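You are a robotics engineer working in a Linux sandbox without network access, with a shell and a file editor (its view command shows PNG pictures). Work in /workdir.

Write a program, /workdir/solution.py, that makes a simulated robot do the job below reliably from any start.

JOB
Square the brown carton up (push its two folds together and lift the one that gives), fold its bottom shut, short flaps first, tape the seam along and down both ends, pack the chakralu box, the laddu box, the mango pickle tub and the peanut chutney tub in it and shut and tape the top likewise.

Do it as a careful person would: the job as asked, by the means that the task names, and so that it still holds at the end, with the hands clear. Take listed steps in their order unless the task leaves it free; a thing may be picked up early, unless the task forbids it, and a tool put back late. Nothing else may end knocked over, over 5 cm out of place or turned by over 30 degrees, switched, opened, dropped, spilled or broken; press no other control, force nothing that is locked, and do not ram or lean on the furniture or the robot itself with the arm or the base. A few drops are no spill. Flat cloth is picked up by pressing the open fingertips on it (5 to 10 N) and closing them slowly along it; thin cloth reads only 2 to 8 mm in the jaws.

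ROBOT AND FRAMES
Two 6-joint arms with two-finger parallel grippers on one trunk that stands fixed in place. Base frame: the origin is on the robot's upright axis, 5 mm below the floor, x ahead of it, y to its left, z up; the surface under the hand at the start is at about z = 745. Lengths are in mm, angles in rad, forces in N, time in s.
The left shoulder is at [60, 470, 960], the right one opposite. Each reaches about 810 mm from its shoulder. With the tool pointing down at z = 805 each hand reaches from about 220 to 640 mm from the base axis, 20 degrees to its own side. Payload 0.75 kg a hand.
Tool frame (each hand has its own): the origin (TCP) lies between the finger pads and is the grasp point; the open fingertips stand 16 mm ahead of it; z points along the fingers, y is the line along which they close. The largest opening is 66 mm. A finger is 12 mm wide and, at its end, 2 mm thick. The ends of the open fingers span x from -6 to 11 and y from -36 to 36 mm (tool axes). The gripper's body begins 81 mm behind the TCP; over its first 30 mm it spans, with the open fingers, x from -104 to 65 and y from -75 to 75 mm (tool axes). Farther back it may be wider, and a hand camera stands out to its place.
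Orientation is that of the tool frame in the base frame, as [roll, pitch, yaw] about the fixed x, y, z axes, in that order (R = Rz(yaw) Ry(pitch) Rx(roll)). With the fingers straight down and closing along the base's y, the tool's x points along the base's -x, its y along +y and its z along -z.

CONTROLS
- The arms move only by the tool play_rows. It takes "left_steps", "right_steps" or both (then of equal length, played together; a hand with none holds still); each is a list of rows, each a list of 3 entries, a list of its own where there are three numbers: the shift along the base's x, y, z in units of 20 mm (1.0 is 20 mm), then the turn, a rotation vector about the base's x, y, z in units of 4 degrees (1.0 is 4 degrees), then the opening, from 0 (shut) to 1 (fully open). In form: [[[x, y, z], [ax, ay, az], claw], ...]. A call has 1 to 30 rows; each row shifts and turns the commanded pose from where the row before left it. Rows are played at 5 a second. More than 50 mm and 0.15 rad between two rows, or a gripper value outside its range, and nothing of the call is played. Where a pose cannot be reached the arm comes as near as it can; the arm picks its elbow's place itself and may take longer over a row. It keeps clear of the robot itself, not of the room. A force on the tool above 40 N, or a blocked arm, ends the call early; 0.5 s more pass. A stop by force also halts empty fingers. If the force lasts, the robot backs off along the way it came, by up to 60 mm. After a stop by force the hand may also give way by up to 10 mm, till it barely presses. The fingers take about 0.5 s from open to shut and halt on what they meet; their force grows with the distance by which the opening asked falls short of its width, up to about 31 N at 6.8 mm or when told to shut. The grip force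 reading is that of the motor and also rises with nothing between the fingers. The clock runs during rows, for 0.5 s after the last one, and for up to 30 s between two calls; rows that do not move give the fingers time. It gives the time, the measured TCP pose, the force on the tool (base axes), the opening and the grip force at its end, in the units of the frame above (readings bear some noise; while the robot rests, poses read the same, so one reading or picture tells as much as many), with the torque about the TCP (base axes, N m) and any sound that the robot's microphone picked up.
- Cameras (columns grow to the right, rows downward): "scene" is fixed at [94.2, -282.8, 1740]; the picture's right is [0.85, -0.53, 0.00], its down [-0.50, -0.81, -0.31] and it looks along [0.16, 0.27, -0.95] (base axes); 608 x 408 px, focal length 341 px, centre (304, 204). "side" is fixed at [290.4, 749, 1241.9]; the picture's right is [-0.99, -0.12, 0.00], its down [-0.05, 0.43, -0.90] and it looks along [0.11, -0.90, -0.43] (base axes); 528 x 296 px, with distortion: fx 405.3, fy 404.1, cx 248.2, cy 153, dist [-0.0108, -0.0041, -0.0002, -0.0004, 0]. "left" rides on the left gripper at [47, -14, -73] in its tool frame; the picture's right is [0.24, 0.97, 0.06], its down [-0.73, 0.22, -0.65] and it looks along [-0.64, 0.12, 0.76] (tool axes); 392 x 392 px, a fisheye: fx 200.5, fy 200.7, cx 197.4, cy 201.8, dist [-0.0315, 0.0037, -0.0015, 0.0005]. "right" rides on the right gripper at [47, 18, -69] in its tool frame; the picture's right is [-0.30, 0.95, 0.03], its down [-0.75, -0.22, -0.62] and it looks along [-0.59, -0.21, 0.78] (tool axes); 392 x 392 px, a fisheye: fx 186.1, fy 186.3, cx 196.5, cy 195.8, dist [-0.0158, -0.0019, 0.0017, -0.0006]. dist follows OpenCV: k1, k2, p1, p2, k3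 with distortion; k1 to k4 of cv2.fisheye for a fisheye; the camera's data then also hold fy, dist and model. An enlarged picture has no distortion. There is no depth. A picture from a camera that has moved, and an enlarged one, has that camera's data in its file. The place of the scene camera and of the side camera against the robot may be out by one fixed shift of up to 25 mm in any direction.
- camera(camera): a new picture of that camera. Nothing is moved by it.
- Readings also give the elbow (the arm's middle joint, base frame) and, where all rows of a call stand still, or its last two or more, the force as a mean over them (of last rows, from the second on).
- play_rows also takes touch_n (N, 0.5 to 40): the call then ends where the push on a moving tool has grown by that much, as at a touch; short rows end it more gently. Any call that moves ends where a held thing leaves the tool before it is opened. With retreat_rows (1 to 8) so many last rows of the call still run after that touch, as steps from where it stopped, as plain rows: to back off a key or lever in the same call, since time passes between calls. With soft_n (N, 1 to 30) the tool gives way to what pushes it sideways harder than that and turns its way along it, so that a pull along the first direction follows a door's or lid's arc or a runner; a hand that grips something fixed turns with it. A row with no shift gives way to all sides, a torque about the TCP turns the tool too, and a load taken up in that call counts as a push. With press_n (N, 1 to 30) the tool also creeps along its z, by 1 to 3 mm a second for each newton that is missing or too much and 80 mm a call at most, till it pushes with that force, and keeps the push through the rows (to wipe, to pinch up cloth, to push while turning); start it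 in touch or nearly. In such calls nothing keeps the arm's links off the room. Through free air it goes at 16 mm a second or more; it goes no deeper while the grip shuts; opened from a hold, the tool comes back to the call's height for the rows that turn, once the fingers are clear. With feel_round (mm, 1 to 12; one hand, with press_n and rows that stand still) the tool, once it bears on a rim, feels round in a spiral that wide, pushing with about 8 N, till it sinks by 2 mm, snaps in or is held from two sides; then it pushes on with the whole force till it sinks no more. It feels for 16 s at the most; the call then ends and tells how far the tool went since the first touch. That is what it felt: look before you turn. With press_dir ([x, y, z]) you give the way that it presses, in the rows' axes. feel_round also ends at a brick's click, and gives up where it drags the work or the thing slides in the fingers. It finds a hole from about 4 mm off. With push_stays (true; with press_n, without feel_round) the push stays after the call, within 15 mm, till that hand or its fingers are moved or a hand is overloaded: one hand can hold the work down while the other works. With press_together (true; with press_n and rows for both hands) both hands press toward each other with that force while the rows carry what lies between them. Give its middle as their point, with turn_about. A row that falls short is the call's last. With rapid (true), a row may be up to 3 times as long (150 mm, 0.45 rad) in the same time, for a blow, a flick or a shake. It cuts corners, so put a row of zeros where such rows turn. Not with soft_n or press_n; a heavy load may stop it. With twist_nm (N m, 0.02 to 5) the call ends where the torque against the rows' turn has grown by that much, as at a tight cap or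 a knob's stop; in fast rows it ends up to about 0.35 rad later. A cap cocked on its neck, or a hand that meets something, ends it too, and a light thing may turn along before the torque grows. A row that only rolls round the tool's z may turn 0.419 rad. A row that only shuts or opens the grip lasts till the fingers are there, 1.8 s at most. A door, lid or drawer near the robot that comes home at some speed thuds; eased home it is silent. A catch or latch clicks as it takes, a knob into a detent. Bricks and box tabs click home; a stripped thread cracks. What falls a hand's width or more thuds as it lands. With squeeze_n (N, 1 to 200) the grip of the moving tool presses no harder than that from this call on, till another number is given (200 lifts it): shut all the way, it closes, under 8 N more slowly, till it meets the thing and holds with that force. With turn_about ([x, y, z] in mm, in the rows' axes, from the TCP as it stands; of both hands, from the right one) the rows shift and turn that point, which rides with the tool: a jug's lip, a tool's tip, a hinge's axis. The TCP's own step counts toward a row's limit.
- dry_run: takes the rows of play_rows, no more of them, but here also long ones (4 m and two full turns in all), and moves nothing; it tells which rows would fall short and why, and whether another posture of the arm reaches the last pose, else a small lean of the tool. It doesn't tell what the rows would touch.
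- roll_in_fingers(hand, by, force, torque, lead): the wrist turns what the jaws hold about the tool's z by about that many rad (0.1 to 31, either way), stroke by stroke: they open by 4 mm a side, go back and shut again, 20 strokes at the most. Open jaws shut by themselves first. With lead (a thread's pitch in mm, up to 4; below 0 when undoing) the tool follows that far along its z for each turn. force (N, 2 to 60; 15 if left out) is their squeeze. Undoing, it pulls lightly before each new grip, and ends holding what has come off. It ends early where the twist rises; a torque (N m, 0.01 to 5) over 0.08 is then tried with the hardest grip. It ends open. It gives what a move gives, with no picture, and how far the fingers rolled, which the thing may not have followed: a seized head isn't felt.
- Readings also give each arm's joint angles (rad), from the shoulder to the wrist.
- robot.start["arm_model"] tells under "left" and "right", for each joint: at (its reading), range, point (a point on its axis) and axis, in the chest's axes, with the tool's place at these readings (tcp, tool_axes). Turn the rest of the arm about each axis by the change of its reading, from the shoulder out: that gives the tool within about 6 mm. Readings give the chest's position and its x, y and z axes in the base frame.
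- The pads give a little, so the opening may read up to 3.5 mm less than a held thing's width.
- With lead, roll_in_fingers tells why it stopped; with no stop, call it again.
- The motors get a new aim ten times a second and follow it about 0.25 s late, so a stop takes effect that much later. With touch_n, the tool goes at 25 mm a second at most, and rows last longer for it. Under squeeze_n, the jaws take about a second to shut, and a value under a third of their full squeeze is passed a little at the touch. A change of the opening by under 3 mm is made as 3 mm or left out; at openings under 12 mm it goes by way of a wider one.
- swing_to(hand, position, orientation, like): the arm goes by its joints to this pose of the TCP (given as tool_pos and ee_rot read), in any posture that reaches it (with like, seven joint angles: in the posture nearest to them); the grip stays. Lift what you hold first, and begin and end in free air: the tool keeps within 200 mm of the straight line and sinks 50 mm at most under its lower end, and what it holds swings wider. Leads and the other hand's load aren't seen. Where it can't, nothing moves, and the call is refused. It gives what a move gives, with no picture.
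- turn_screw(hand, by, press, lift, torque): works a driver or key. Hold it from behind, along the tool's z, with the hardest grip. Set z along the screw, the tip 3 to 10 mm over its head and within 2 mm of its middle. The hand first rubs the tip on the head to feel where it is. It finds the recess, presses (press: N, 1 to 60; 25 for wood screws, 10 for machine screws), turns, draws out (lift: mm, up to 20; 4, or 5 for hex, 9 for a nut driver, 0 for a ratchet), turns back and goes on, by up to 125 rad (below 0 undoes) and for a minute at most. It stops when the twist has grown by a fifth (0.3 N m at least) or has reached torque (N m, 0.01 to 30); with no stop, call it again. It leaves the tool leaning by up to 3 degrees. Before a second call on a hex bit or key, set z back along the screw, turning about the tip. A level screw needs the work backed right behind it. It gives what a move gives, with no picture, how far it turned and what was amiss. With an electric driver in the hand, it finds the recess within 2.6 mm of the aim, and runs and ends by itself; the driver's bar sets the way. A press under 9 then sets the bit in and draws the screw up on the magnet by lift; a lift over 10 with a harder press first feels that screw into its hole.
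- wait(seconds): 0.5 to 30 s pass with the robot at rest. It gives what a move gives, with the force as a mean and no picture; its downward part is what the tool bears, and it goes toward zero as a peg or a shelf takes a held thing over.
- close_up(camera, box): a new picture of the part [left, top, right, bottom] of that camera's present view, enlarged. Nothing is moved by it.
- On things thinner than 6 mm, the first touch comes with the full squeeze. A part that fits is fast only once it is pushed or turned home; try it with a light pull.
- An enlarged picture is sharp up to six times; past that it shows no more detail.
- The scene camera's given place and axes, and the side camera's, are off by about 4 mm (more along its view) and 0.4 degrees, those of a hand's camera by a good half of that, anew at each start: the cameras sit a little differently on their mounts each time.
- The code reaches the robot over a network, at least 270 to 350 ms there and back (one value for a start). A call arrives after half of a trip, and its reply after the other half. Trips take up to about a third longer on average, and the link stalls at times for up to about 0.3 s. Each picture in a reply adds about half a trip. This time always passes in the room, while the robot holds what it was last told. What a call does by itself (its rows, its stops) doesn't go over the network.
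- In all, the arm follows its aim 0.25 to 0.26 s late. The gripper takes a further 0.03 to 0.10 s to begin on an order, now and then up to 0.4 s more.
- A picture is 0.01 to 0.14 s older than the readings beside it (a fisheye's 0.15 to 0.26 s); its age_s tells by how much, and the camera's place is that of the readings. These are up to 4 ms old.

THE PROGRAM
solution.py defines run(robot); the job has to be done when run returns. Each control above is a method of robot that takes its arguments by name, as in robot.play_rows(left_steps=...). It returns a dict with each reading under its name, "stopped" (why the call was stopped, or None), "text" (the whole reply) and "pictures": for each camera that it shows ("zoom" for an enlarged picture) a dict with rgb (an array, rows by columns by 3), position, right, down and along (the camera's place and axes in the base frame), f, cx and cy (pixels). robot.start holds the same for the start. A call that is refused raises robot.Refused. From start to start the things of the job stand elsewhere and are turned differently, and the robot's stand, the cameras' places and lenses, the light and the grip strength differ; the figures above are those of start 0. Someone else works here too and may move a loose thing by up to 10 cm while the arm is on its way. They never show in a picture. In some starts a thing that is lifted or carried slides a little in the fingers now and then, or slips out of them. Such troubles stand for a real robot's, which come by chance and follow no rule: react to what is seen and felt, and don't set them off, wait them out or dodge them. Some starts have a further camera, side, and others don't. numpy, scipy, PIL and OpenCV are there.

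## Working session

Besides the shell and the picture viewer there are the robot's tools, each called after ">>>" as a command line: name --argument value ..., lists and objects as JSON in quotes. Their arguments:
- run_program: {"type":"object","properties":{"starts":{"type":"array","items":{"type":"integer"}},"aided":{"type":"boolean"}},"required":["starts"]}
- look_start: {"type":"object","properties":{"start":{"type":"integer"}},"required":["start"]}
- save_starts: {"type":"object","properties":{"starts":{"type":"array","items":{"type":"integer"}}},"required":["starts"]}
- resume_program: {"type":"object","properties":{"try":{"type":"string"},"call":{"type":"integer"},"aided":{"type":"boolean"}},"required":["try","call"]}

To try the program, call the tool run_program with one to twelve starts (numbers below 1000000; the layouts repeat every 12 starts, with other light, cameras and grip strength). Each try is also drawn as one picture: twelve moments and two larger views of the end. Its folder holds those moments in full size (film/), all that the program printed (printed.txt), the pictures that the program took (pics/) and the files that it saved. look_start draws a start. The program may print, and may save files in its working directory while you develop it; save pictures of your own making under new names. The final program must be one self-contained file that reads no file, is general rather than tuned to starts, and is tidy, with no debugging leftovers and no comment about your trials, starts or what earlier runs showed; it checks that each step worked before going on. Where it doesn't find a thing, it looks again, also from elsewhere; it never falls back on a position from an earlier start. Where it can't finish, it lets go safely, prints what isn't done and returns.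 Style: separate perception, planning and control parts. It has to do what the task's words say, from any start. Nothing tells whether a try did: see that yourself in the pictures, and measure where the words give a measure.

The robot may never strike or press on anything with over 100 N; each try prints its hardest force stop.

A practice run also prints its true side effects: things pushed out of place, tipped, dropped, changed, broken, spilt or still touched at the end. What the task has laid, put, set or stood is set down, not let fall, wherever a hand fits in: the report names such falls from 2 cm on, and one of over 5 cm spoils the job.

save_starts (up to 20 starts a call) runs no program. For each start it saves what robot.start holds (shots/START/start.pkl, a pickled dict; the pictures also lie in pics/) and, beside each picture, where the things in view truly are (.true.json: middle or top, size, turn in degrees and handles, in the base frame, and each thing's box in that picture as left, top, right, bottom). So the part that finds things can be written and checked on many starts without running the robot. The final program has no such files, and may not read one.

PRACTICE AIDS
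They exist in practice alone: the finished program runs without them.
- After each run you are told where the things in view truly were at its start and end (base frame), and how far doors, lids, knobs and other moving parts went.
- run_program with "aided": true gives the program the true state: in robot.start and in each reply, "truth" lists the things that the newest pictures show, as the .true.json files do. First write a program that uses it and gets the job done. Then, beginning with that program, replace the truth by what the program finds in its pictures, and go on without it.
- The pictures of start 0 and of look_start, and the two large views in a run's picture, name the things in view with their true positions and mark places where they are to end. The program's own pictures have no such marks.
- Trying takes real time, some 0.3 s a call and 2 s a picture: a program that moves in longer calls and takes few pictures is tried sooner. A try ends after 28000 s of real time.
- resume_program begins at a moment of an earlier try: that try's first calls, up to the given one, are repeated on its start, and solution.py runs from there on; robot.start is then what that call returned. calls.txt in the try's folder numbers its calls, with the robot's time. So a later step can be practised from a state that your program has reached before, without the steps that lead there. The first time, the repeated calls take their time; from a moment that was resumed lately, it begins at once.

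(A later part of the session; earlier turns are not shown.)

```bash
cd /workdir; cat s/a_geo.py s/b_models.py
```

```text
"""Squares up a carton, shuts and tapes its bottom, packs four goods in it, and shuts and tapes its top.

The parts, in order: geometry, models, perception, planning, control, and the job that ties them together.
Lengths are in mm and forces in N. Angles are in degrees, but for those of the joints.
"""
import collections
import copy
import itertools
import math

import cv2
import numpy as np
from scipy.optimize import least_squares
from scipy.spatial.transform import Rotation


class Failed(Exception):
    """A step could not be done as planned."""


# ====================================================================== geometry

X, Y, UP = np.eye(3)


def vec(*values):
    return np.array(values, float)


def unit(v):
    v = np.asarray(v, float)
    return v / np.maximum(np.linalg.norm(v, axis=-1, keepdims=True), 1e-12)


def sin(angle):
    return math.sin(math.radians(angle))


def cos(angle):
    return math.cos(math.radians(angle))


def wrap(angle, period=360):
    return (angle + period / 2) % period - period / 2


def from_rotvec(w):
    return cv2.Rodrigues(np.asarray(w, float))[0]


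def rotvec(axes):
    return Rotation.from_matrix(axes).as_rotvec()


def rot(axis, angle):
    return from_rotvec(unit(axis) * math.radians(angle))


def tool_axes(pointing, closing):
    z = unit(pointing)
    y = unit(np.asarray(closing, float) - z * np.dot(z, closing))
    return np.column_stack([np.cross(y, z), y, z])


class Frame:
    """A place with three axes."""

    def __init__(self, origin, axes):
        self.origin, self.axes = np.asarray(origin, float), np.asarray(axes, float)

    @property
    def yaw(self):
        return math.degrees(math.atan2(self.axes[1, 0], self.axes[0, 0]))

    def point(self, local):
        return self.origin + np.asarray(local, float) @ self.axes.T

    def local(self, point):
        return (point - self.origin) @ self.axes

    def but(self, **changes):
        """A copy that differs in these attributes."""
        other = copy.copy(self)
        other.__dict__.update(changes)
        return other

    def moved(self, shift, turn=0.0):
        return self.but(origin=self.origin + shift, axes=rot(UP, turn) @ self.axes)

    def near(self, other, distance, turn):
        return math.dist(self.origin[:2], other.origin[:2]) <= distance and abs(wrap(self.yaw - other.yaw)) <= turn

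    def towards(self, other, strides):
        """The frames after each of so many strides on the straight way to the other one, with that one's attributes."""
        shift, turn = (other.origin - self.origin) / strides, rotvec(other.axes @ self.axes.T) / strides
        return [other.but(origin=self.origin + shift * k, axes=from_rotvec(turn * k) @ self.axes) for k in range(1, strides + 1)]

    def strides(self, other, distance, turn):
        """How many strides of at most this distance and turn lead to the other frame."""
        angle = math.degrees(math.acos(np.clip((np.sum(self.axes * other.axes) - 1) / 2, -1, 1)))
        return max(1, math.ceil(max(math.dist(self.origin, other.origin) / distance, angle / turn) - 0.01))

    def outer(self, frame):
        """A frame that is given in this one, told from outside."""
        return frame.but(origin=self.point(frame.origin), axes=self.axes @ frame.axes)

    def inner(self, frame):
        """An outside frame, told in this one."""
        return frame.but(origin=self.local(frame.origin), axes=self.axes.T @ frame.axes)


BASE = Frame(np.zeros(3), np.eye(3))


class Boxes:
    """A solid made of boxes, each given by its centre, axes and half sizes."""

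    def __init__(self, boxes):
        self.centres, self.axes, self.halves = (np.array(column, float) for column in zip(*boxes))

    def __iter__(self):
        return zip(self.centres, self.axes, self.halves)

    def placed(self, frame):
        return Boxes(zip(frame.point(self.centres), frame.axes @ self.axes, self.halves))

    def lowest(self):
        return (self.centres[:, 2] - (np.abs(self.axes[:, 2]) * self.halves).sum(1)).min()

    def turned_in(self, vectors):
        """The vectors in the axes of each box."""
        return (vectors @ self.axes.transpose(1, 0, 2).reshape(3, -1)).reshape(vectors.shape[:-1] + self.halves.shape)

    def distance(self, points):
        """Signed distance from each point to the solid."""
        d = np.abs(self.turned_in(points) - np.einsum('bi,bij->bj', self.centres, self.axes)) - self.halves
        return (np.linalg.norm(np.maximum(d, 0), axis=-1) + np.minimum(d.max(-1), 0)).min(-1)

    def hit(self, origin, rays):
        """The multiple of each ray at which it first meets the solid; infinite where it misses."""
        start = np.einsum('bi,bij->bj', origin - self.centres, self.axes)
        rays = self.turned_in(rays) + 1e-12
        a, b = (-self.halves - start) / rays, (self.halves - start) / rays
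        near, far = np.minimum(a, b).max(-1), np.maximum(a, b).min(-1)
        return np.where((near <= far) & (far > 0), near, np.inf).min(-1)

    def marks(self, step):
        """Marks along all edges: rows of the box's number, the edge's axis and the place in half sizes."""
        marks = []
        for number, half in enumerate(self.halves):
            for axis in range(3):
                count = int(2 * half[axis] / step + 0.25)
                marks += [(number, axis, *corner[:axis], (2 * k + 1) / count - 1, *corner[axis:])
                          for k in range(count) for corner in itertools.product((-1, 1), repeat=2)]
        return np.array(marks)

    def at(self, marks):
        """The places of the marks."""
        number = marks[:, 0].astype(int)
        return self.centres[number] + np.einsum('nij,nj->ni', self.axes[number], marks[:, 2:] * self.halves[number])


def block(centre, half, yaw=0.0):
    return [(centre, rot(UP, yaw), half)]


def cylinder(centre, radius, half_height, count=8):
    """An upright cylinder as boxes that cross at its axis."""
    half = radius * 0.993, radius * math.tan(math.pi / 2 / count), half_height
    return [(centre, rot(UP, 180 * k / count), half) for k in range(count)]
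# ======================================================================== models

LENGTH, WIDTH, CARD, FLAP, SLOT = 220.0, 150.0, 3.6, 76.0, 3.0
LONG_HINGE, SHORT_HINGE = 50.5, 46.5
END, SIDE = LENGTH / 2 + CARD, WIDTH / 2 + CARD
NEAR, RIGHT, FAR, LEFT = range(4)
OPENING, TABLE = 66.0, 745.0


class Pose(Frame):
    """A place of a tool with the opening of its jaws, from 0 to 1. Its push is a point of the tool and a force that acts there."""
    TIP = vec(2.5, 0, 16)

    def __init__(self, origin, axes, grip):
        super().__init__(origin, axes)
        self.grip, self.push = grip, None


class Thing(Frame):
    """Something on the table. Its shape is the part that has its colour; its grain is the size of that part's details.
    A search has to try turns of it in steps, over its period."""
    colour, grain, step, period, spread = None, 5.0, 5, 360, (6, 6, 4)

    def shape(self):
        raise NotImplementedError

    def solid(self):
        return self.shape()

    def rested(self, table):
        return self.moved(UP * (table - self.solid().lowest()))

    def rim(self):
        """Points along its edges."""
        solid = self.solid()
        return solid.at(solid.marks(20))

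    def turnings(self, span):
        count = round(min(span, self.period / 2) / self.step)
        return [self.moved(0, k * self.step) for k in range(-count, count + 1)]

    def varied(self, values):
        """The thing as a fit may change it, by as many values as its spread has."""
        return self.moved((*values[:2], 0), values[2])


class Carton(Thing):
    """Four walls with a flap at each end of each. Its x runs along the long walls, its z towards flaps[0].
    The skew is the angle between the walls; a flap's angle is 0 in line with its wall and 90 when shut."""
    colour, grain, step, period, spread = 'brown', 6.0, 4, 180, (8, 8, 3, 1.5)

    def __init__(self, origin, axes, skew):
        super().__init__(origin, axes)
        self.skew, self.flaps = skew, np.zeros((2, 4))

    def shape(self):
        a, b = LENGTH * X, WIDTH * vec(cos(self.skew), sin(self.skew), 0)
        walls, flaps = [], ([], [])
        for k, (middle, edge) in enumerate(((-b, a), (a, b), (b, -a), (-a, -b))):
            size, hinge = (WIDTH, SHORT_HINGE) if k % 2 else (LENGTH, LONG_HINGE)
            along = edge / size
            out = vec(along[1], -along[0], 0)
            middle = (middle + out * CARD) / 2
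            walls.append((middle, np.array([along, UP, out]).T, (size / 2, hinge, CARD / 2)))
            for end, up in enumerate((UP, -UP)):
                s, c = sin(self.flaps[end, k]), cos(self.flaps[end, k])
                axes = np.array([along, up * c - out * s, up * s + out * c]).T
                flaps[end].append((middle + hinge * up + axes[:, 1] * FLAP / 2, axes, (size / 2 - SLOT, FLAP / 2, CARD / 2)))
        return Boxes(flaps[0] + walls + flaps[1]).placed(self)

    @property
    def roll(self):
        """The turn about its length: 0 with flaps[0] on top, 90 with them towards the robot."""
        return round(math.degrees(math.atan2(self.axes[2, 1], self.axes[2, 2])))

    def varied(self, values):
        return super().varied(values).but(skew=self.skew + values[3]).rested(self.solid().lowest())

    def flipped(self):
        """The same carton, told from its other end."""
        return self.but(axes=self.axes @ rot(X, 180), skew=180 - self.skew, flaps=self.flaps[::-1][:, [FAR, RIGHT, NEAR, LEFT]])

    def folded(self, which, angles):
        flaps = self.flaps.copy()
        flaps[0, which] = angles
        return self.but(flaps=flaps)


class Good(Thing):
    """A box, whose x runs along its length, or a tub, which is known by its coloured lid."""
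    MASS, WEIGHT, SQUEEZE = vec(0, 0, 0), 1.2, 10
    step, spread = 9, (5, 5, 5, 0.02)

    def __init__(self, colour, size):
        super().__init__(np.zeros(3), np.eye(3))
        self.colour, self.size, self.is_tub = colour, vec(*size), size[0] == size[1]
        self.grain, self.period = (3.0, 0) if self.is_tub else (4.0, 180)

    @property
    def thickness(self):
        return self.size[1]

    def shape(self):
        if self.is_tub:
            return Boxes(cylinder(UP * (self.size[2] / 2 - 5), self.size[0] / 2, 5)).placed(self)
        return self.solid()

    def solid(self):
        half = self.size / 2
        return Boxes(cylinder(np.zeros(3), half[0], half[2], 4) if self.is_tub else block(np.zeros(3), half)).placed(self)

    def balls(self):
        return np.array([(*self.point(X * end * (self.size[0] - self.size[1]) / 2), 34) for end in (-1, 1)])

    def varied(self, values):
        x, y, turn, growth = values
        return self.moved((x, y, growth * self.size[2] / 2), 0 if self.is_tub else turn).but(size=self.size * (1 + growth))


GOODS = {'chakralu box': Good('red', (86, 55.5, 38.5)), 'laddu box': Good('blue', (81, 53, 36.5)),
         'mango pickle tub': Good('green', (54.5, 54.5, 39)), 'peanut chutney tub': Good('yellow', (54.5, 54.5, 39))}
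LOOSE = ['tape gun', *GOODS]


class Gun(Thing):
    """The tape gun. Its x points to its nose, its z up as it lies."""
    colour, thickness = 'warm', 21.0
    ROLLER, ROLL, MASS = vec(141.5, -50.5, 2), vec(36, 10, 1), vec(20, 0, -3)
    ROLLER_RADIUS, WEIGHT, SQUEEZE = 12.0, 2.5, 200
    HANDLE, TAPE = block((-88, -17, 0), (64, 9.8, 14)), block((109, -14, 1), (55, 0.5, 24), -62.4)

    def shape(self):
        tape = self.TAPE if abs(self.axes[2, 2]) < 0.5 else []  # seen edge-on while the gun lies
        return Boxes(self.HANDLE + tape + cylinder(self.ROLL, 53.6, 25, 12)).placed(self)

    def solid(self):
        return Boxes(self.HANDLE + cylinder(self.ROLL, 54, 29, 4) + block((118, -36, 0), (42, 18, 29), -32)).placed(self)

    def balls(self):
        handle = [(x, -17, 0, 19) for x in (-140, -115, -90, -65, -40)]
        roll = [(*(self.ROLL + rot(UP, a) @ X * 28), 33) for a in range(0, 360, 60)]
        nose = [(x, y, z, r) for x, y, r in ((141.5, -50.5, 13), (122, -38, 16), (100, -26, 20)) for z in (-16, 0, 16)]
        balls = np.array(handle + roll + nose)
        return np.column_stack([self.point(balls[:, :3]), balls[:, 3]])

    def rested(self, table):
        rims = (self.ROLLER, self.ROLLER_RADIUS, 29), (self.ROLL, 54, 26)
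        feet = [(x + r * cos(a), y + r * sin(a), -z) for (x, y, _), r, z in rims for a in range(0, 360, 20)]
        return self.moved(UP * (table - self.point(feet)[:, 2].min()))


class Leaflet(Thing):
    """The leaflet that leans behind the work. Its origin is the middle of its lower edge."""
    colour, grain, step, period = 'white', 7.0, 3, 54

    def shape(self):
        axes = rot(X, 57)
        return Boxes([(axes @ vec(0, 148.5, 1), axes, (210, 148.5, 1))]).placed(self)


class Arm:
    """The kinematics of one arm, whose joints and base may stand a little off what is read."""
    UPPER, CRANK, FORE, HAND = 305.9, 0.1965, 300.0, 200.0
    LOW = vec(-3.054, -1.815, 0.035, -3.054, -1.832, -3.054)
    HIGH = vec(3.054, 1.221, 3.106, 3.054, 2.199, 3.054)

    def __init__(self, side, offsets=(0,) * 6, shift=(0, 0, 0), tilt=(0, 0)):
        self.side, self.offsets = side, np.radians(offsets)
        self.shoulder, self.base = vec(60, 470 * side, 959.8) + shift, from_rotvec(np.radians([*tilt, 0]))
        self.signs = vec(-side, 1, 1, -side, 1, -side)

    @staticmethod
    def turns(axis, angles):
        """Rotations about y (axis 1) or z (axis 2), as many as there are angles."""
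        i, j = (axis + 1) % 3, (axis + 2) % 3
        turns = np.zeros(np.shape(angles) + (3, 3))
        turns[..., axis, axis] = 1
        turns[..., i, i] = turns[..., j, j] = np.cos(angles)
        turns[..., j, i] = np.sin(angles)
        turns[..., i, j] = -turns[..., j, i]
        return turns

    def links(self, q):
        """For one posture or many: the elbow's, wrist's and tool's places, and the axes after joints 1, 4 and 6."""
        a = ((q + self.offsets) * self.signs).T
        waist = self.base @ self.turns(2, a[0])
        elbow = self.shoulder + (waist @ self.turns(1, a[1] + self.CRANK))[..., 2] * self.UPPER
        fore = waist @ self.turns(1, a[1] + a[2]) @ self.turns(2, a[3])
        wrist = elbow + fore[..., 2] * self.FORE
        tool = fore @ self.turns(1, a[4]) @ self.turns(2, a[5])
        return elbow, wrist, wrist + tool[..., 2] * self.HAND, waist, fore, tool

    def tool(self, q):
        return Frame(*self.links(q)[2::3])

    def torques(self, q, point, force):
        """The torque (N m) about each joint of a force that acts at a point."""
        elbow, wrist, _, waist, fore, tool = self.links(q)
        pivots = np.array([self.shoulder, self.shoulder, elbow, wrist, wrist, wrist])
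        axes = np.array([waist[:, 2], waist[:, 1], waist[:, 1], fore[:, 2], fore[:, 1], tool[:, 2]])
        return (np.cross(point - pivots, force / 1000) * axes).sum(1) * self.signs

    def own_torques(self, q):
        """The torque (N m) of the arm's own weight about each joint."""
        elbow, wrist, _, _, _, tool = self.links(q)
        masses = (7.85, (self.shoulder + 2 * elbow) / 3, 2), (6.87, (elbow + wrist) / 2, 3), (8.83, wrist + tool @ vec(-12, 0, 90), 6)
        return sum(self.torques(q, centre, -UP * weight) * (np.arange(6) < joints) for weight, centre, joints in masses)

    def postures(self, tool):
        """The joint angles that put the tool there, with the wrist bent either way."""
        w = (tool.origin - tool.axes[:, 2] * self.HAND - self.shoulder) @ self.base
        c = (w @ w - self.UPPER ** 2 - self.FORE ** 2) / (2 * self.UPPER * self.FORE)
        if abs(c) > 1:
            return []
        bend = math.acos(c)
        lean = math.atan2(math.hypot(w[0], w[1]), w[2]) - math.atan2(self.FORE * math.sin(bend), self.UPPER + self.FORE * c)
        first = math.atan2(w[1], w[0]), lean - self.CRANK, bend + self.CRANK
        m = (self.base @ self.turns(2, first[0]) @ self.turns(1, lean + bend)).T @ tool.axes
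        tilt = math.acos(min(1.0, max(-1.0, m[2, 2])))
        wrists = [(math.atan2(s * m[1, 2], s * m[0, 2]), s * tilt, math.atan2(s * m[2, 1], -s * m[2, 0])) for s in (1, -1)]
        return [vec(*first, *wrist) * self.signs - self.offsets for wrist in wrists]

    def posture(self, tool, near):
        """Of the postures, the one that is next to the given one; None if the tool cannot get there."""
        return min((near + wrap(q - near, 2 * math.pi) for q in self.postures(tool)), key=lambda q: np.abs(q - near).sum(), default=None)

    def margin(self, q):
        return min((q - self.LOW).min(), (self.HIGH - q).min())

    def balls(self, q, width, cargo=()):
        """The arm and what it carries as balls: postures x balls x (place, radius)."""
        fingers = ((12, 0, 5, 1.5, 3.5), (3, -3, 8, 3.5, 5), (-10, -6, 10, 6.5, 7), (-26, -9, 12, 10, 10.5), (-46, -14, 16, 14, 14.5), (-66, -14, 16, 14, 14.5))
        hand = [(x, side * (width / 2 + y), z, r) for z, *xs, y, r in fingers for x in xs for side in (-1, 1)]
        hand += [(x, y, -87, 16) for x in (-14, 14) for y in (-61, -37, -12, 12, 37, 61)]
        hand += [(x, y, z, 17) for x, z in ((-97, -112), (-76, -121)) for y in (-8, 8)]
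        hand += [(50, -16 * self.side, -77, 16), (-48, 0, -125, 18), (0, 0, -120, 33), (0, 0, -155, 35), (0, 0, -195, 35)]
        elbow, wrist = self.links(np.atleast_2d(q))[:2]
        arm = [wrist + (elbow - wrist) * t for t in np.linspace(0.12, 1, 7)] + [elbow + (self.shoulder - elbow) * t for t in (0.2, 0.4)]
        return np.concatenate([self.carried(q, np.array(hand + list(cargo))), np.insert(np.stack(arm, 1), 3, 40.0, axis=2)], 1)

    def carried(self, q, balls):
        """Where balls that are told in the tool's frame are in each of the postures."""
        place, axes = self.links(np.atleast_2d(q))[2::3]
        return np.insert(place[:, None] + balls[:, :3] @ axes.transpose(0, 2, 1), 3, balls[:, 3], axis=2)
```

```bash
cd /workdir; cat s/c_vision.py s/d_eyes.py
```

```text
# ==================================================================== perception

class View(Frame):
    """A picture, with its camera's place and lens, and with what is known to stand in its way."""
    HUES = {'brown': (30, 26, 0.2), 'warm': (14, 30, 0.44), 'red': (2, 20, 0.35), 'blue': (222, 30, 0.25),
            'green': (135, 45, 0.25), 'yellow': (49, 14, 0.42)}

    def __init__(self, picture, grey=1.0):
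        left, _, right = np.linalg.svd(np.column_stack([picture['right'], picture['down'], picture['along']]))
        super().__init__(picture['position'], left @ right)
        self.rgb = np.float32(picture['rgb'] / grey)
        self.size = vec(*self.rgb.shape[1::-1])
        self.focal, self.centre = vec(picture['f'], picture.get('fy', picture['f'])), vec(picture['cx'], picture['cy'])
        self.fisheye = np.r_[picture['dist'][::-1], 1.0] if picture.get('model') == 'fisheye' else None
        self.balls, self.screens, self.maps = np.zeros((0, 4)), [], {}

    def project(self, points):
        d = self.local(points)
        if self.fisheye is None:
            return d[..., :2] / np.maximum(d[..., 2:], 1e-3) * self.focal + self.centre
        angle = np.arctan2(np.hypot(d[..., :1], d[..., 1:2]), d[..., 2:])
        return unit(d[..., :2]) * angle * np.polyval(self.fisheye, angle ** 2) * self.focal + self.centre

    @staticmethod
    def sample(image, pixels):
        """The image's values at rows of pixels."""
        parts = np.array_split(np.float32(pixels - 0.5), 1 + len(pixels) // 30000)
        return np.concatenate([cv2.remap(image, part, None, cv2.INTER_LINEAR, borderMode=cv2.BORDER_REPLICATE) for part in parts])

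    def sees(self, points):
        """Which of the points lie in the picture with nothing before them."""
        pixels, rays = self.project(points), points - self.origin
        seen = ((pixels > 4) & (pixels < self.size - 4)).all(-1) & (unit(rays) @ self.axes[:, 2] > 0.55)
        centres = self.balls[:, :3] - self.origin
        along = np.clip(unit(rays) @ centres.T, 0, np.linalg.norm(rays, axis=-1, keepdims=True))
        off = (centres ** 2).sum(1) - along * (2 * unit(rays) @ centres.T - along)
        seen &= (off > (self.balls[:, 3] + 4) ** 2)[:, np.linalg.norm(centres, axis=1) > self.balls[:, 3] + 10].all(-1)
        for screen in self.screens:
            seen &= screen.hit(self.origin, rays) > 1
        return seen

    def grey(self, points):
        """The colour of the table: that of the bluer part of what is seen at these points."""
        colours = self.sample(self.rgb, self.project(points[None, self.sees(points)]))[0] + 1
        warmth = colours[:, 0] / colours[:, 2]
        return np.median(colours[warmth <= np.percentile(warmth, 40)], axis=0)

    def likeness(self, colour):
        """How surely each pixel has the colour, from 0 to 1."""
        if colour not in self.maps:
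            hue, saturation, value = cv2.split(cv2.cvtColor(cv2.GaussianBlur(self.rgb, (0, 0), 0.8), cv2.COLOR_RGB2HSV))
            saturation = saturation * value / (value + 0.05)
            if colour == 'white':
                like = np.clip((value - 1.1) / 0.4, 0, 1) * np.clip((0.3 - saturation) / 0.1, 0, 1)
            else:
                middle, span, least = self.HUES[colour]
                like = np.clip((span - np.abs(wrap(hue - middle))) / 8 + 0.5, 0, 1) * np.clip((saturation - least) / 0.16 + 0.5, 0, 1)
            self.maps[colour] = cv2.morphologyEx(np.float32(like), cv2.MORPH_CLOSE, np.ones((5, 5)))
        return self.maps[colour]

    def outline(self, shape, marks):
        """Those of the marks that stand against the background, their places and the way out of the shape at each."""
        number, axis = marks[:, :2].astype(int).T
        points = shape.at(marks)
        out = unit(np.cross(points - self.origin, shape.axes[number, :, axis]))
        out *= np.sign(((points - shape.centres[number]) * out).sum(1))[:, None]
        for gap in (0.1, 3, 8):
            free = np.isinf(shape.hit(self.origin, points + out * gap - self.origin))
            marks, points, out = marks[free], points[free], out[free]
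        return marks, points, out

    def edges(self, thing, marks, radius):
        """Seeks the thing's outline within so many pixels of where it should be."""
        shape = thing.shape()
        marks, points, out = self.outline(shape, marks)
        seen = self.sees(points)
        marks, points, out = marks[seen], points[seen], out[seen]
        pixels = self.project(points)
        if not seen.any():
            return Edges(marks, pixels, pixels, 0)
        along = unit(self.project(points + shape.axes[marks[:, 0].astype(int), :, marks[:, 1].astype(int)]) - pixels)
        across = along[:, ::-1] * (-1, 1)
        across *= np.sign(((self.project(points + out) - pixels) * across).sum(1))[:, None]

        def profile(image, steps):
            line = pixels[:, None] + across[:, None] * steps[:, None]
            return sum(self.sample(image, line + k * along[:, None]) for k in (-1, 0, 1)) / 3

        steps = np.arange(-radius - 3.0, radius + 3.1)
        like = profile(self.likeness(thing.colour), steps)
        fall = sum(like[:, 3 - k:len(steps) - 3 - k] - like[:, 3 + k:len(steps) - 3 + k] for k in (1, 2, 3)) / 3
        pixels = pixels + across * steps[3 + fall.argmax(1), None]
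        for _ in range(2):
            colours = profile(self.rgb, np.linspace(-3, 3, 13))
            tint = colours - colours.mean(-1, keepdims=True)
            tint -= tint[:, -2:].mean(1, keepdims=True)
            inside = tint[:, :2].mean(1, keepdims=True)
            share = np.clip((tint * inside).sum(-1) / ((inside ** 2).sum(-1) + 1e-6), 0, 1)
            pixels = pixels + across * np.clip((share.mean(1, keepdims=True) - 0.5) * 6.5, -1, 1)
        found = fall.max(1) > 0.35
        return Edges(marks[found], pixels[found], across[found], len(found))

    def misfit(self, shape, edges):
        """How many pixels the shape's outline lies outside each edge that was found for it."""
        return ((self.project(shape.at(edges.marks)) - edges.pixels) * edges.across).sum(1)


Edges = collections.namedtuple('Edges', 'marks pixels across sought')


def search(view, guesses, reach):
    """Slides each of the guesses so far about the table, and gives the one with the most contrast along its outline."""
    like, grain = view.likeness(guesses[0].colour), guesses[0].grain
    count = int(reach / grain)
    grid = np.mgrid[-count:count + 1, -count:count + 1, :1].reshape(3, -1).T * grain
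    grid = grid[np.linalg.norm(grid, axis=1) <= reach]
    for screen in view.screens:
        grid = grid[(screen.distance(guesses[0].origin + grid) > 10) | ~grid.any(1)]
    best = -1.0, None
    for guess in guesses:
        shape = guess.shape()
        _, points, out = view.outline(shape, shape.marks(2.5 * grain))
        inside, outside = points - 0.9 * grain * out, points + 0.9 * grain * out
        shifts = grid
        for stride, keep in ((1 + len(points) // 14, 400), (1, 1)):
            within, without = (view.sample(like, view.project(shifts[:, None] + ring[::stride])) for ring in (inside, outside))
            contrast = (within * (1.2 - without)).mean(1)
            shifts = shifts[np.argsort(-contrast)[:keep]]
        if contrast.max() > best[0]:
            best = contrast.max(), guess.moved(shifts[0])
    return best[1]


def fit(build, spread, radii=(8, 4, 3)):
    """Finds the numbers for which build gives a thing and views of it that agree; spread is how large each may well be.
    Gives the numbers and, for each view, how many marks of the outline were found in their place and how many were sought."""
    spread, x = np.asarray(spread, float), np.zeros(len(spread))
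    thing, views = build(x)
    marks = thing.shape().marks(thing.grain)
    for radius in radii:
        edges = [view.edges(thing, marks, radius) for view in views]

        def misfits(values):
            trial, seen_from = build(values * spread)
            shape = trial.shape()
            return [view.misfit(shape, found) for view, found in zip(seen_from, edges)]

        def residuals(values):
            misfit = np.concatenate(misfits(values)) * 5 / radius
            return np.r_[np.sign(misfit) * np.sqrt(np.log1p(misfit ** 2)), values]

        x = least_squares(residuals, x, method='lm', ftol=1e-4, max_nfev=12 * (len(x) + 1)).x
        thing, views = build(x * spread)
    return x * spread, np.array([((np.abs(misfit) < 2).sum(), found.sought) for misfit, found in zip(misfits(x), edges)])


class Calibration:
    """How an arm and its camera truly stand against what is read: offsets of the joints, of the base and of the camera."""
    SPREAD = (0.4, 0.5, 0.5, 1.5, 1.5, 3.5) + (3, 3, 3, 0.25, 0.25) + (3, 3, 3, 0.25, 0.25, 0.25)

    def __init__(self, side, mount, values=(0,) * len(SPREAD)):
        self.mount, self.lens = mount, nudged(mount, values[11:])
        self.arm = Arm(side, values[:6], values[6:9], values[9:11])

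    def camera(self, joints):
        return self.arm.tool(joints).outer(self.lens)


def nudged(frame, values):
    """The frame, shifted by the first three of the values and turned by the others."""
    return frame.but(origin=frame.origin + values[:3], axes=from_rotvec(np.radians(values[3:])) @ frame.axes)


def seen_from(view, camera):
    """A hand's view, with the camera and the fingers before it put elsewhere."""
    balls = np.column_stack([camera.point(view.local(view.balls[:, :3])), view.balls[:, 3]])
    return view.but(origin=camera.origin, axes=camera.axes, balls=balls)


def calibrate(carton, scene, shots):
    """From views of the flat carton: its place, the scene camera's offsets and each arm's calibration.
    The shots are a list of (joint readings, view) for each calibration that is to be made."""
    spreads = [[15, 15, 15, 3], [15] * 3 + [0.4] * 3] + [Calibration.SPREAD] * len(shots)

    def unpack(x):
        place, offsets, *values = np.split(x, np.cumsum([len(spread) for spread in spreads[:-1]]))
        return carton.moved(place[:3], place[3]), offsets, [Calibration(old.arm.side, old.mount, own) for old, own in zip(shots, values)]

    def build(x):
        thing, offsets, arms = unpack(x)
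        return thing, [nudged(scene, offsets)] + [seen_from(view, arm.camera(joints))
                                                  for arm, own in zip(arms, shots.values()) for joints, view in own]

    x, counts = fit(build, np.concatenate(spreads), radii=(35, 22, 12, 6, 3))
    return unpack(x), counts
class Eyes:
    """Takes pictures, and keeps the room's things where these show them."""
    SURE = 0.55
    TILES = [vec(x, y, TABLE) for x in (330, 640) for y in (-400, 0, 400)]

    def __init__(self, robot, room):
        self.robot, self.room, self.offsets = robot, room, np.zeros(6)
        views = {camera: View(picture) for camera, picture in robot.start['pictures'].items() if camera != 'side'}
        table = np.array([(x, y, TABLE) for x in range(320, 640, 15) for y in range(-500, 450, 15)])
        self.scene, self.greys = views['scene'], {camera: view.grey(table) for camera, view in views.items()}

    def arms(self, laden=True):
        return np.vstack([hand.arm.balls(hand.joints, hand.width, hand.held.balls() + (0, 0, 0, 14) if laden and hand.held else ())[0]
                          for hand in self.room.hands])

    def overhead(self, points, margin):
        """An enlarged view of the scene camera that takes in the points and so many mm round them."""
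        scene = nudged(self.scene, self.offsets)
        pixels, margins = scene.project(points), margin * scene.focal / scene.local(points)[:, 2:]
        low = np.clip((pixels - margins).min(0), 0, scene.size - 40)
        box = np.r_[low, np.clip((pixels + margins).max(0), low + 40, scene.size)].round().astype(int).tolist()
        view = View(self.robot.close_up(camera='scene', box=box)['pictures']['zoom'], self.greys['scene'])
        return nudged(view, self.offsets).but(balls=self.arms())

    def around(self, things, margin=20):
        return self.overhead(np.vstack([thing.rim() for thing in things]), margin)

    def from_hand(self, hand):
        view, camera = View(self.robot.camera(camera=hand.name)['pictures'][hand.name], self.greys[hand.name]), hand.calibration.camera(hand.joints)
        return view.but(origin=camera.origin, axes=camera.axes, balls=self.arms())

    def screened(self, view, name):
        return view.but(screens=list(self.room.solids(name, 'table').values()))

    def locate(self, name, tries, reach, span):
        """Seeks a thing so far from, and so much turned against, the guess of each (view, guess). Tells whether it was found."""
        best, surest = None, self.SURE
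        for view, guess in tries:
            view = self.screened(view, name)
            guess = search(view, guess.turnings(span), reach)
            values, ((found, sought),) = fit(lambda values: (guess.varied(values), [view]), guess.spread)
            if found / (sought + 10) > surest:
                best, surest = guess.varied(values), found / (sought + 10)
        if best:
            self.room.things[name] = best
        return best is not None

    def find(self, name, *guesses):
        """Looks for a thing where it is guessed to be, then farther round."""
        for reach, span in ((40, 12), (150, 180)):
            view = self.around(guesses, reach + 15)
            if self.locate(name, [(view, guess) for guess in guesses], reach, span):
                return True
        return False

    def scan(self, name, guesses, tiles):
        """Looks for a thing in each (middle, view) of the tiles."""
        tries = [(view, guess.moved((middle - guess.origin) * (1, 1, 0))) for middle, view in tiles for guess in guesses]
        return self.locate(name, tries, 260, 180)

    def tiles(self):
        return [(middle, self.overhead(middle[None], 300)) for middle in self.TILES]

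    def moved_things(self):
        """The names of the things that no longer seem to be where they were."""
        view, names = self.around([thing for thing in self.room.things.values() if not isinstance(thing, Leaflet)]), []
        for name, thing in self.room.things.items():
            edges = self.screened(view, name).edges(thing, thing.shape().marks(thing.grain), 2)
            if len(edges.marks) < 0.6 * (edges.sought - 12):
                names.append(name)
        return names

    def flap_angles(self, *flaps):
        """For each of these flaps of the carton, the angle at which its free edges show best."""
        carton, angles = self.room.things['carton'], range(-12, 101, 2)
        view = self.around([carton], 40)
        light = np.log(cv2.GaussianBlur(view.rgb.sum(-1), (0, 0), 0.7) + 0.15)
        rough = np.clip(cv2.morphologyEx(light, cv2.MORPH_GRADIENT, np.ones((3, 3))) / 0.3, 0, 1)

        def shows(flap, angle):
            marks = [(flap, 0, u, 1, 0) for u in np.linspace(-1, 1, 31)] + [(flap, 1, u, r, 0) for u in (-1, 1) for r in np.linspace(-0.4, 0.9, 6)]
            shape = carton.folded(flap, angle).shape()
            points = shape.at(np.array(marks))
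            seen = view.sees(points) & (shape.hit(view.origin, points - view.origin) > 0.991)
            return view.sample(rough, view.project(points)[None])[0, seen].sum() / (seen.sum() + 6)

        return [max(angles, key=lambda angle: shows(flap, angle)) for flap in flaps]

    def taped(self, view, places):
        """Whether the view shows tape at all these places of the carton's middle line: it is less blue than the card beside it."""
        points = self.room.things['carton'].point(np.array(places) + np.multiply.outer((-10, 10, -45, 45), Y)[:, None])
        colours = view.sample(cv2.blur(view.rgb, (5, 5)), view.project(points)) + 1e-3
        blueness = colours[..., 2] / colours[..., 0]
        seen = view.sees(points.reshape(-1, 3)).reshape(4, -1)
        if seen[:2].any(0).mean() < 0.6 or not seen[2:].any():
            raise Failed('the tape could not be seen')
        return bool((blueness[:2][seen[:2]] < 0.75 * np.median(blueness[2:][seen[2:]])).all())

    def held_gun(self, hand):
        """The gun as it now sits in the fingers, told in the tool's frame."""
        tool, gun = hand.tool, hand.held
        views = [view.but(balls=self.arms(laden=False)) for view in (self.around([tool.outer(gun)], 40), self.from_hand(hand))]
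        for pivot in (0, 12, -12, 24, -24, 36, -36, 48, -48):
            def seated(values):
                return nudged(BASE, values + (0, 0, 0, 0, pivot, 0)).outer(gun)

            values, counts = fit(lambda values: (tool.outer(seated(values)), views), (6, 1.5, 4, 1.5, 6, 1), radii=(24, 12, 6, 3))
            if counts[0, 0] > 0.33 * counts[0, 1]:
                return seated(values)
        raise Failed('the tape gun was not seen in the fingers')
```

```bash
cd /workdir; cat s/e_room.py s/f_strokes.py
```

```text
# ====================================================================== planning

class Way:
    """A stroke as one hand is to make it: named phases of poses that are told in a frame, and the joints' path through them."""

    def __init__(self, hand, frame, phases):
        self.hand, self.frame, self.phases = hand, frame, phases
        self.path, self.swept, self.gap, self.ease, self.blockers = None, None, 12.0, 0.0, set()

    def poses(self, *phases):
        return [self.frame.outer(pose) for phase in phases or self.phases for pose in self.phases.get(phase, ())]

    def hemmed(self, gaps):
        """Takes note of the least gap to each thing. A loose thing that is in the way can be set aside."""
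        self.blockers |= {name for name in LOOSE if gaps.get(name, 99) < 3}
        self.gap = min([self.gap] + [gap for name, gap in gaps.items() if name not in self.blockers])

    @property
    def possible(self):
        return self.gap > 0

    @property
    def merit(self):
        return min(self.gap, 60 * self.ease) + 0.3 * (self.gap + 30 * self.ease) - 7 * len(self.blockers) - 50 * (not self.possible)


class Room:
    """What the arms have to keep clear of, and ways round it."""
    MARGIN = 14.0
    STAND = Boxes(block((0, 0, 740), (188, 700, 95)) + block((60, 470, 900), (60, 60, 100)) + block((60, -470, 900), (60, 60, 100)))
    SWEEP = vec(600, 600, 450, 200, 220, 120)

    def __init__(self, hands):
        self.hands, self.things = hands, {}
        self.table = TABLE + 65  # keeps the arms above the things till these and the table have been found
        self.random = np.random.default_rng(0)

    def solids(self, *without):
        solids = {'stand': self.STAND, 'table': Boxes(block((500, 0, self.table - 300), (900, 1400, 300)))}
        solids.update((name, thing.solid()) for name, thing in self.things.items())
        return {name: solid for name, solid in solids.items() if name not in without}

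    @staticmethod
    def gaps(balls, solids):
        """Each solid's distance from a set of balls, or from each of many sets."""
        return {name: (solid.distance(balls[..., :3]) - balls[..., 3]).min(-1) for name, solid in solids.items()}

    def gauge(self, hand):
        """A function that tells for postures of the arm how far it is from each thing and from the other arm."""
        solids, other = self.solids(), self.hands[hand is self.hands[0]].balls()[0]

        def gaps(postures):
            balls = hand.balls(postures)
            squares = (balls[..., :3] ** 2).sum(-1, keepdims=True) + (other[:, :3] ** 2).sum(-1) - 2 * balls[..., :3] @ other[:, :3].T
            columns = [(np.sqrt(np.abs(squares)) - other[:, 3] - balls[..., 3:]).min((1, 2)) - 8, *self.gaps(balls, solids).values()]
            if isinstance(hand.held, Gun):  # it would pivot in the fingers if the tool did not stay level
                columns.append(40 - 100 * np.abs(hand.arm.links(postures)[5][:, 2, 2]))
            return np.column_stack(columns)

        return gaps

    @staticmethod
    def paths(hand, poses):
        """Each run of the joints that takes the tool straight from pose to pose, with the jaws' openings along it."""
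        stops = poses[:1] + [stop for a, b in zip(poses, poses[1:]) for stop in a.towards(b, a.strides(b, 20, 6))]
        for first in hand.arm.postures(stops[0]):
            path = [first]
            for stop in stops:
                q = hand.solve(stop, path[-1])
                if q is None or np.abs(q - path[-1]).max() > 0.45 or abs(q[4]) < 0.12:
                    break
                path.append(q)
            else:
                yield np.array(path[1:]), np.array([stop.grip for stop in stops])

    def choose(self, hand, frame, stroke, *choices, touching=('carton',), takes=None, sweeps=np.zeros((0, 4))):
        """The best way to make a stroke. Each of the choices lists values for one of its arguments, the preferred ones first.
        The stroke may touch some things, take one of them along, or move one through the balls that it sweeps."""
        best, best_score = None, -np.inf
        solids, others = self.solids(), self.solids('table', *touching)
        for picks in sorted(itertools.product(*map(enumerate, choices)), key=lambda picks: sum(k for k, _ in picks)):
            cost = 0.4 * sum(k for k, _ in picks)
            if best_score > 15 - cost:
                break
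            phases = stroke(*(value for _, value in picks))
            for path, grips in self.paths(hand, Way(hand, frame, phases).poses()):
                way, balls = Way(hand, frame, phases), hand.arm.balls(path, hand.width if hand.held else grips[0] * OPENING)
                held = way.poses('reach')[0].inner(takes) if takes else hand.held
                cargo = hand.arm.carried(path[grips == 0], held.balls()) if held else [sweeps]
                way.path, way.swept = path, np.vstack([*balls, *cargo])
                way.ease = min(0.35, hand.arm.margin(path), np.abs(path[:, 4]).min(), path[:, 2].min() - 0.6)
                way.hemmed(self.gaps(way.swept, others))
                way.hemmed(self.gaps(balls[0], solids))
                way.hemmed({} if 'table' in touching else self.gaps(np.vstack(balls), {'table': solids['table']}))
                score = way.merit - cost - 0.3 * np.abs(path[0] - hand.aim).sum()
                if score > best_score:
                    best, best_score = way, score
        if best is None or not best.possible:
            raise Failed(f'the {hand.name} hand has no room or reach for {stroke.__name__.replace("_", " ")}')
        return best

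    def route(self, hand, goal):
        """The corners of a free way through the joints' space, from the present aim to the goal."""
        gaps, ends = self.gauge(hand), np.array([hand.aim, goal])
        tight = gaps(ends)[:, None] - 1.0

        def free(a, b):
            postures = np.linspace(a, b, 2 + int(np.linalg.norm((b - a) * self.SWEEP) / 15))
            away = np.linalg.norm((postures - ends[:, None]) * self.SWEEP, axis=2, keepdims=True)
            needed = np.minimum((tight + 0.1 * away).min(0), self.MARGIN)
            return all((gaps(postures[k::4]) >= needed[k::4]).all() for k in range(min(4, len(postures))))

        def grow(tree, target):
            branch = min(tree, key=lambda branch: np.linalg.norm((branch[-1] - target) * self.SWEEP))
            share = next((share for share in (1.0, 0.4, 0.15) if free(branch[-1], branch[-1] + (target - branch[-1]) * share)), 0)
            if share:
                tree.append(branch + [branch[-1] + (target - branch[-1]) * share])
            return share == 1.0

        def shortened(path):
            corners = path[:1]
            while len(path) > 1:
                path = path[next((k for k in range(len(path) - 1, 1, -1) if free(path[0], path[k])), 1):]
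                corners.append(path[0])
            return corners

        if free(*ends):
            return [goal]
        low = np.maximum(ends.min(0) - vec(0.5, 0.8, 0.6, 0.5, 0.6, 0.4), np.r_[-2.0, -0.9, 0.5, Arm.LOW[3:] + 0.12])
        high = np.minimum(ends.max(0) + vec(0.3, 0.1, 0.6, 0.5, 0.6, 0.4), np.r_[2.0, 1.1, 2.6, Arm.HIGH[3:] - 0.12])
        trees, batches = [[[end]] for end in ends], self.random.uniform(low, high, (150, 40, 6))
        for target in (posture for batch in batches for posture in batch[gaps(batch).min(1) > self.MARGIN]):
            if all([grow(tree, target) for tree in trees]):
                path = shortened(trees[0][-1] + trees[1][-1][-2::-1])
                for _ in range(2):
                    path = shortened([a + (b - a) * k / 4 for a, b in zip(path, path[1:]) for k in range(4)] + path[-1:])[::-1]
                return path[1:]
        raise Failed(f'there is no free way for the {hand.name} arm')

    def escape(self, hand):
        """Postures along the best straight way out, for a hand that has stopped near or on something."""
        gaps, tool, ways = self.gauge(hand), hand.goal, []
        for direction in (-tool.axes[:, 2], UP, UP - tool.axes[:, 2], X, -X, Y, -Y):
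            stops = (hand.solve(tool.moved(unit(direction) * distance), hand.aim) for distance in range(10, 200, 10))
            path = [hand.aim, *itertools.takewhile(lambda q: q is not None, stops)]
            short = np.maximum(self.MARGIN - gaps(np.array(path)).min(1), 0)
            ways.append((short[:short.argmin()].sum() + 20 * short.min(), path[:short.argmin() + 1]))
        return min(ways, key=lambda way: way[0])[1]

    def viewpoints(self, hand, target, count, azimuths=range(0, 360, 45), slopes=(50, 75), distances=(240, 310)):
        """Postures, as unlike as may be, from which the hand's camera looks at the target."""
        found = []
        for azimuth, slope, distance, roll in itertools.product(azimuths, slopes, distances, range(0, 360, 40)):
            sight = rot(UP, azimuth) @ vec(cos(slope), 0, -sin(slope))
            camera = Frame(target - sight * distance, tool_axes(sight, UP) @ rot(UP, roll))
            found += [q for q in hand.arm.postures(camera.outer(hand.calibration.mount.inner(BASE)))
                      if hand.arm.margin(q) > 0.25 and abs(q[4]) > 0.35 and abs(q[3]) < 1.9 and q[2] > 0.8]
        found = np.reshape(found, (-1, 6))
        found = found[self.gauge(hand)(found).min(1) > 25]
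        picked = sorted(found, key=lambda q: np.abs(q - hand.aim).sum())[:1]
        while 0 < len(picked) < min(count, len(found)):
            picked.append(found[np.linalg.norm((found[:, None] - picked) * vec(2, 2, 2, 1, 1, 0.6), axis=2).min(1).argmax()])
        tour = picked[:1]
        while len(picked) > 1:
            tour.append(picked.pop(1 + np.abs(np.array(picked[1:]) - tour[-1]).sum(1).argmin()))
        return tour
# A stroke is a function that gives named phases of poses. The hand travels freely to the first pose, and straight from there on.

def fingertips(place, pointing, closing, grip=0.0):
    """The pose that has the middle of the fingertips at this place."""
    axes = tool_axes(pointing, closing)
    return Pose(place - axes @ Pose.TIP, axes, grip)


def squaring(end, skew, v, drift, rise, sign):
    """Told from the middle of the wall that lies on the table. At end 1 the fingertips push into the fold that gives and lift it,
    at end -1 they hold against the other fold. The carton is bent well past square, as it springs back."""
    def tip(u, z, force=(0, 0, 0), lean=30):
        pose = fingertips((u, v, z), (-end * sin(lean), 0, -cos(lean)), (sign, 0, 0))
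        return pose.but(push=(Pose.TIP, force @ pose.axes))

    def fold(t, down=0):
        late, force = np.interp(t, [30, 80], [0, 1]), end * X * np.interp(t, [8, 20, 50, 80], [14, 9, 3.5, 0])
        if end < 0:
            return tip(drift * late - 111.5, 1.5, force, 30 + 7 * late)
        return tip(drift * late + 111.5 + WIDTH * cos(t), WIDTH * sin(t) + 2 - down, force)

    u, z = (-LENGTH / 2, 2.5) if end < 0 else (LENGTH / 2 + WIDTH * cos(skew), WIDTH * sin(skew) + 3 + rise)
    out = -128 if end < 0 else 274
    phases = {'ready': [tip(out, 70)], 'feel': [tip(out, 12), tip(out, 0, 4.5 * UP)], 'hover': [tip(out, z + 14), tip(u + 14 * end, z)],
              'level': [tip(u + 5 * end, z)], 'squeeze': [tip(u, z), tip(u + end, z, 4 * end * X)] + [fold(skew + 2)] * 4,
              'lift': [fold(max(t, skew)) for t in range(10, 36, 5)], 'raise': [fold(max(t, skew)) for t in range(40, 86, 5)]}
    if end < 0:
        return {**phases, 'give way': [tip(drift - 135, 30, lean=37), tip(drift - 160, 100, lean=37)]}
    return {**phases, 'hold': [fold(85, 18)], 'bend': [fold(t, np.interp(t, [95, 115], [18, 6])) for t in range(90, 141, 5)],
            'leave': [fold(t, -6) for t in range(135, 99, -5)] + [fold(100, -30)]}


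def moving_carton(carton, goal, roll, lift):
    """The stages of the carton's way to the goal, on which it is lifted so far and rolled so far about its length."""
    table, lying, stages = carton.solid().lowest(), rot(UP, -carton.yaw) @ carton.axes, [carton]
    for t in np.linspace(0, 1, 3 + abs(roll) // 10):
        axes = rot(UP, carton.yaw + wrap(goal.yaw - carton.yaw) * t * t) @ rot(X, roll * t) @ lying
        stages.append(carton.but(origin=carton.origin + (goal.origin - carton.origin) * min(1.0, 2 * t), axes=axes).rested(table + lift))
    return stages + [stages[-1].rested(table)]


def clasping(stages, end, pair, lean, away):
    """Open fingertips press on a short wall and go with the carton through the stages. They grip only when nearly head-on."""
    spot = np.clip(stages[0].axes[2] + stages[-1].axes[2], -1, 1)[1:] * (34, 27 - 18 * abs(sin(pair)))

    def pose(carton, gap):
        length, closing = carton.axes[:, 0], carton.axes @ vec(0, cos(pair), sin(pair))
        across = np.cross(closing, length)
        axes = tool_axes(across * np.clip((away * np.cross(UP, length) - lean * UP) @ across, -lean, lean) - end * length, closing)
        corner = vec(np.clip(-30 * end * axes[:, 0] @ length, -6, 6), 0, 16)
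        return Pose(carton.point((end * (END + gap), *spot)) - axes @ corner, axes, 1.0)

    return {'ready': [pose(stages[0], 22)], 'press': [pose(stages[0], -10)], 'carry': [pose(stage, -10) for stage in stages[1:]],
            'leave': [pose(stages[-1], 20)]}


def beside_flap(which, angle, radius, off):
    """The distance from the carton's middle, and the height, of a point so far up a flap and so far off its outer side."""
    reach, height = (END, SHORT_HINGE) if which in (LEFT, RIGHT) else (SIDE, LONG_HINGE)
    return reach - CARD / 2 - radius * sin(angle) + off * cos(angle), height + radius * cos(angle) + off * sin(angle)


def folding_a_short_flap(end, sign, sway):
    def pose(angle, off):
        u, z = beside_flap(RIGHT, angle, np.interp(angle, [0, 135], [38, 33]), 3.8 + off)
        lean = np.interp(angle, [0, 135], [42, 20])
        return fingertips((end * u, 0, z), (-end * sin(lean), sway, -cos(lean)), (sign, 0, 0))

    return {'ready': [pose(0, 16)], 'fold': [pose(angle, -4 * (angle > 100)) for angle in np.linspace(0, 135, 13)],
            'leave': [pose(angle, 0) for angle in (120, 105, 90, 60)] + [pose(60, 25)]}


def wedging_the_short_flaps():
    """The open fingers go down between the short flaps' edges; that holds these down, and the carton by them."""
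    def pose(z, grip):
        return fingertips((0, -29, z), (0, 0.1, -1), X, grip)

    return {'ready': [pose(110, 0.9)], 'lower': [pose(60, 0.9)], 'wedge': [pose(21, 0.9)], 'leave': [pose(150, 0.4)]}


def folding_the_far_flap(sign, sway):
    def pose(angle, off=0):
        v, z = beside_flap(FAR, angle, 62, 4.8 + off)
        return fingertips((-80, v, z), (0.8, np.interp(angle, [0, 60], [-0.25, 0]) + sway, -0.6), (0, sign, 0))

    return {'ready': [pose(0, 15)], 'fold': [pose(angle) for angle in range(0, 91, 10)] + [pose(90, -15)],
            'leave': [pose(angle) for angle in (90, 75, 60, 45)] + [pose(45, 20)]}


def folding_the_near_flap(sign):
    def pose(angle, off=0):
        v, z = beside_flap(NEAR, angle, np.interp(angle, [10, 45], [35, 62]), 6.8 + off)
        return fingertips((-50, -v, z), (0, 0.6, -0.8), (sign, 0, 0), 1.0)

    return {'ready': [pose(0, 15)], 'touch': [pose(0)], 'fold': [pose(angle) for angle in range(10, 91, 10)] + [pose(90, -15)],
            'leave': [pose(angle) for angle in (90, 75, 60, 45)] + [pose(45, 25)]}


def bracing_the_far_wall(sign, sway):
    def pose(gap):
        return fingertips((-50, SIDE + 1 + gap, 43), (0.72, sway, -0.55), (0, sign, 0))

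    return {'ready': [pose(20)], 'touch': [pose(0)], 'leave': [pose(20)]}


def holding_the_flaps_down(sign):
    """First a finger presses on each long flap. Once these are taped at the other end, the hand presses beside the seam."""
    def both(z, grip):
        return fingertips((-75, 0, z), (0.85, -0.3, -0.43), (0.33 * sign, 0.94 * sign, 0), grip)

    def beside(z):
        return fingertips((-45, 52, z), (0.3, -0.68, -0.67), (0.91 * sign, 0.4 * sign, 0))

    return {'ready': [both(120, 0.8)], 'hold': [both(80, 0.8), both(60, 0.6), both(10, 0.5)],
            'give way': [both(90, 0.5), beside(85), beside(12)], 'leave': [beside(100)]}


GUN_GRASP = Pose((-56, -17, -8), tool_axes((-0.14, 0, -1), -Y), 0.7)
GUN_TOWS = [Pose((x, -17, 0), tool_axes((lean, 0, -1), -Y), 0.7) for x, lean in ((-75, 0), (-110, 0.2), (-135, 0.5))]


def taping(gun):
    """The roller of the gun, which is told in the tool's frame, goes up the right wall, along the seam and down the left wall."""
    def pose(u, z, pitch, force_u=0.0, force_z=0.0):
        axes = rot(Y, pitch) @ rot(X, 90) @ gun.axes.T
        roller, force = gun.point(Gun.ROLLER), vec(force_u, 0, force_z) @ axes
        flex = rot(UP, -3.5e-3 * np.cross(roller, force)[2])
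        return Pose(vec(u, 0, z) - axes @ roller, axes @ flex, 0.0).but(push=(roller, force))

    wall, top = END + Gun.ROLLER_RADIUS, LONG_HINGE + CARD / 2 + Gun.ROLLER_RADIUS
    return {
        'ready': [pose(wall + 30, 5, 143)],
        'right end': [pose(wall, 5, 143), pose(wall, 5, 143, 5)]
        + [pose(wall, z, pitch, 5, -1.7) for z, pitch in ((9, 145), (22, 154), (34, 162), (45, 165))],
        'first half': [pose(wall, 49, 165), pose(wall + 3, 60, 140), pose(114, top + 8, 105), pose(104, top + 3, 84)]
        + [pose(u, top, 82, 0.7, 5) for u in (102, 85, 65, 45)],
        'second half': [pose(u, top, 80, 0.7, 5) for u in (20, -10, -40, -70, -95)] + [pose(-115, top, 80, 0.7, 4)],
        'left end': [pose(-wall - 10, 56, 78, 0, 1), pose(-wall - 8, 48, 55), pose(-wall - 2, 40, 30)]
        + [pose(-wall, z, 28, -5, 1.5) for z in (42, 34, 24, 14)],
        'cut': [pose(-wall - 5, 12, 30), pose(-wall - 20, 30, 45), pose(-wall - 20, 140, 70)]}


def lifting_the_gun(sign, turn, ahead, across):
    """Told in the gun's frame. The gun is rolled upright on the table before it is lifted, so that it does not pivot in the fingers."""
    lift = []
    for roll in range(0, 91, 10):
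        axes = rot(UP, turn * roll / 90) @ rot(Y, 20 * sin(roll)) @ rot(X, sign * roll)
        gun = Gun(GUN_GRASP.origin + vec(ahead, across, 0) * roll / 90 - axes @ GUN_GRASP.origin, axes)
        lift.append(gun.rested(3 * max(0, roll - 70) - 29).outer(GUN_GRASP).but(grip=0.0))
    return {'ready': [GUN_GRASP.moved(UP * 80)], 'over': [GUN_GRASP.moved(UP * 50)], 'reach': [GUN_GRASP], 'lift': lift}


def grasp_of(good, turn):
    """Told in the good's frame. The tool leans, so that in the carton its camera passes over a long flap."""
    return BASE.moved(0, turn).outer(Pose((0, -4 if good.is_tub else 4, good.size[2] / 2 + 3), rot(X, 26) @ tool_axes(-UP, -X), 1.0))


def grasps_of(thing):
    if isinstance(thing, Gun):
        return GUN_TOWS
    return [grasp_of(thing, turn) for turn in (range(0, 360, 30) if thing.is_tub else (90, -90))]


def picking_up(grasp):
    return {'ready': [grasp.moved(UP * 65)], 'over': [grasp.moved(UP * 24)], 'reach': [grasp], 'lift': [grasp.moved(UP * z).but(grip=0.0) for z in (0, 50)]}


def shifting(goal, lift, grasp):
    """Told in the frame of the thing that is shifted to the goal."""
    there = goal.outer(grasp)
    shut = [pose.but(grip=0.0) for pose in (grasp, grasp.moved(UP * lift), there.moved(UP * lift), there)]
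    return {'ready': [grasp.moved(UP * 70)], 'over': [grasp.moved(UP * 36)], 'reach': [grasp], 'lift': shut[:2], 'carry': shut[2:],
            'leave': [there.moved(UP * 60)]}


def putting_in(good, side, column, row):
    """Boxes go to the end columns, with the fingers reaching in under the short flap; tubs go to the middle one."""
    poses, (length, width, height) = [], good.size
    for share, u, v, z in ((0, 15, 0, 190), (0, 20, 0, 150), (0.3, 34, 0.85, 95), (0.8, 54, 1, 45), (1, 65, 1, 15), (1, 66, 1, 0)):
        axes = rot(Y, -18 * share * column if column else side * (10 * share - 14)) @ rot(UP, -90 * row)
        rest = CARD * (abs(column) - 0.5) - SHORT_HINGE + np.abs(axes[2]) @ good.size / 2
        middle = column * u, row * (min(36, WIDTH / 2 - length / 2 - 4) - 20 * (1 - v)), rest + z
        poses.append(Frame(middle, axes).outer(grasp_of(good, 90)).but(grip=0.0))
    return {'ready': poses[:1], 'lower': poses}
```

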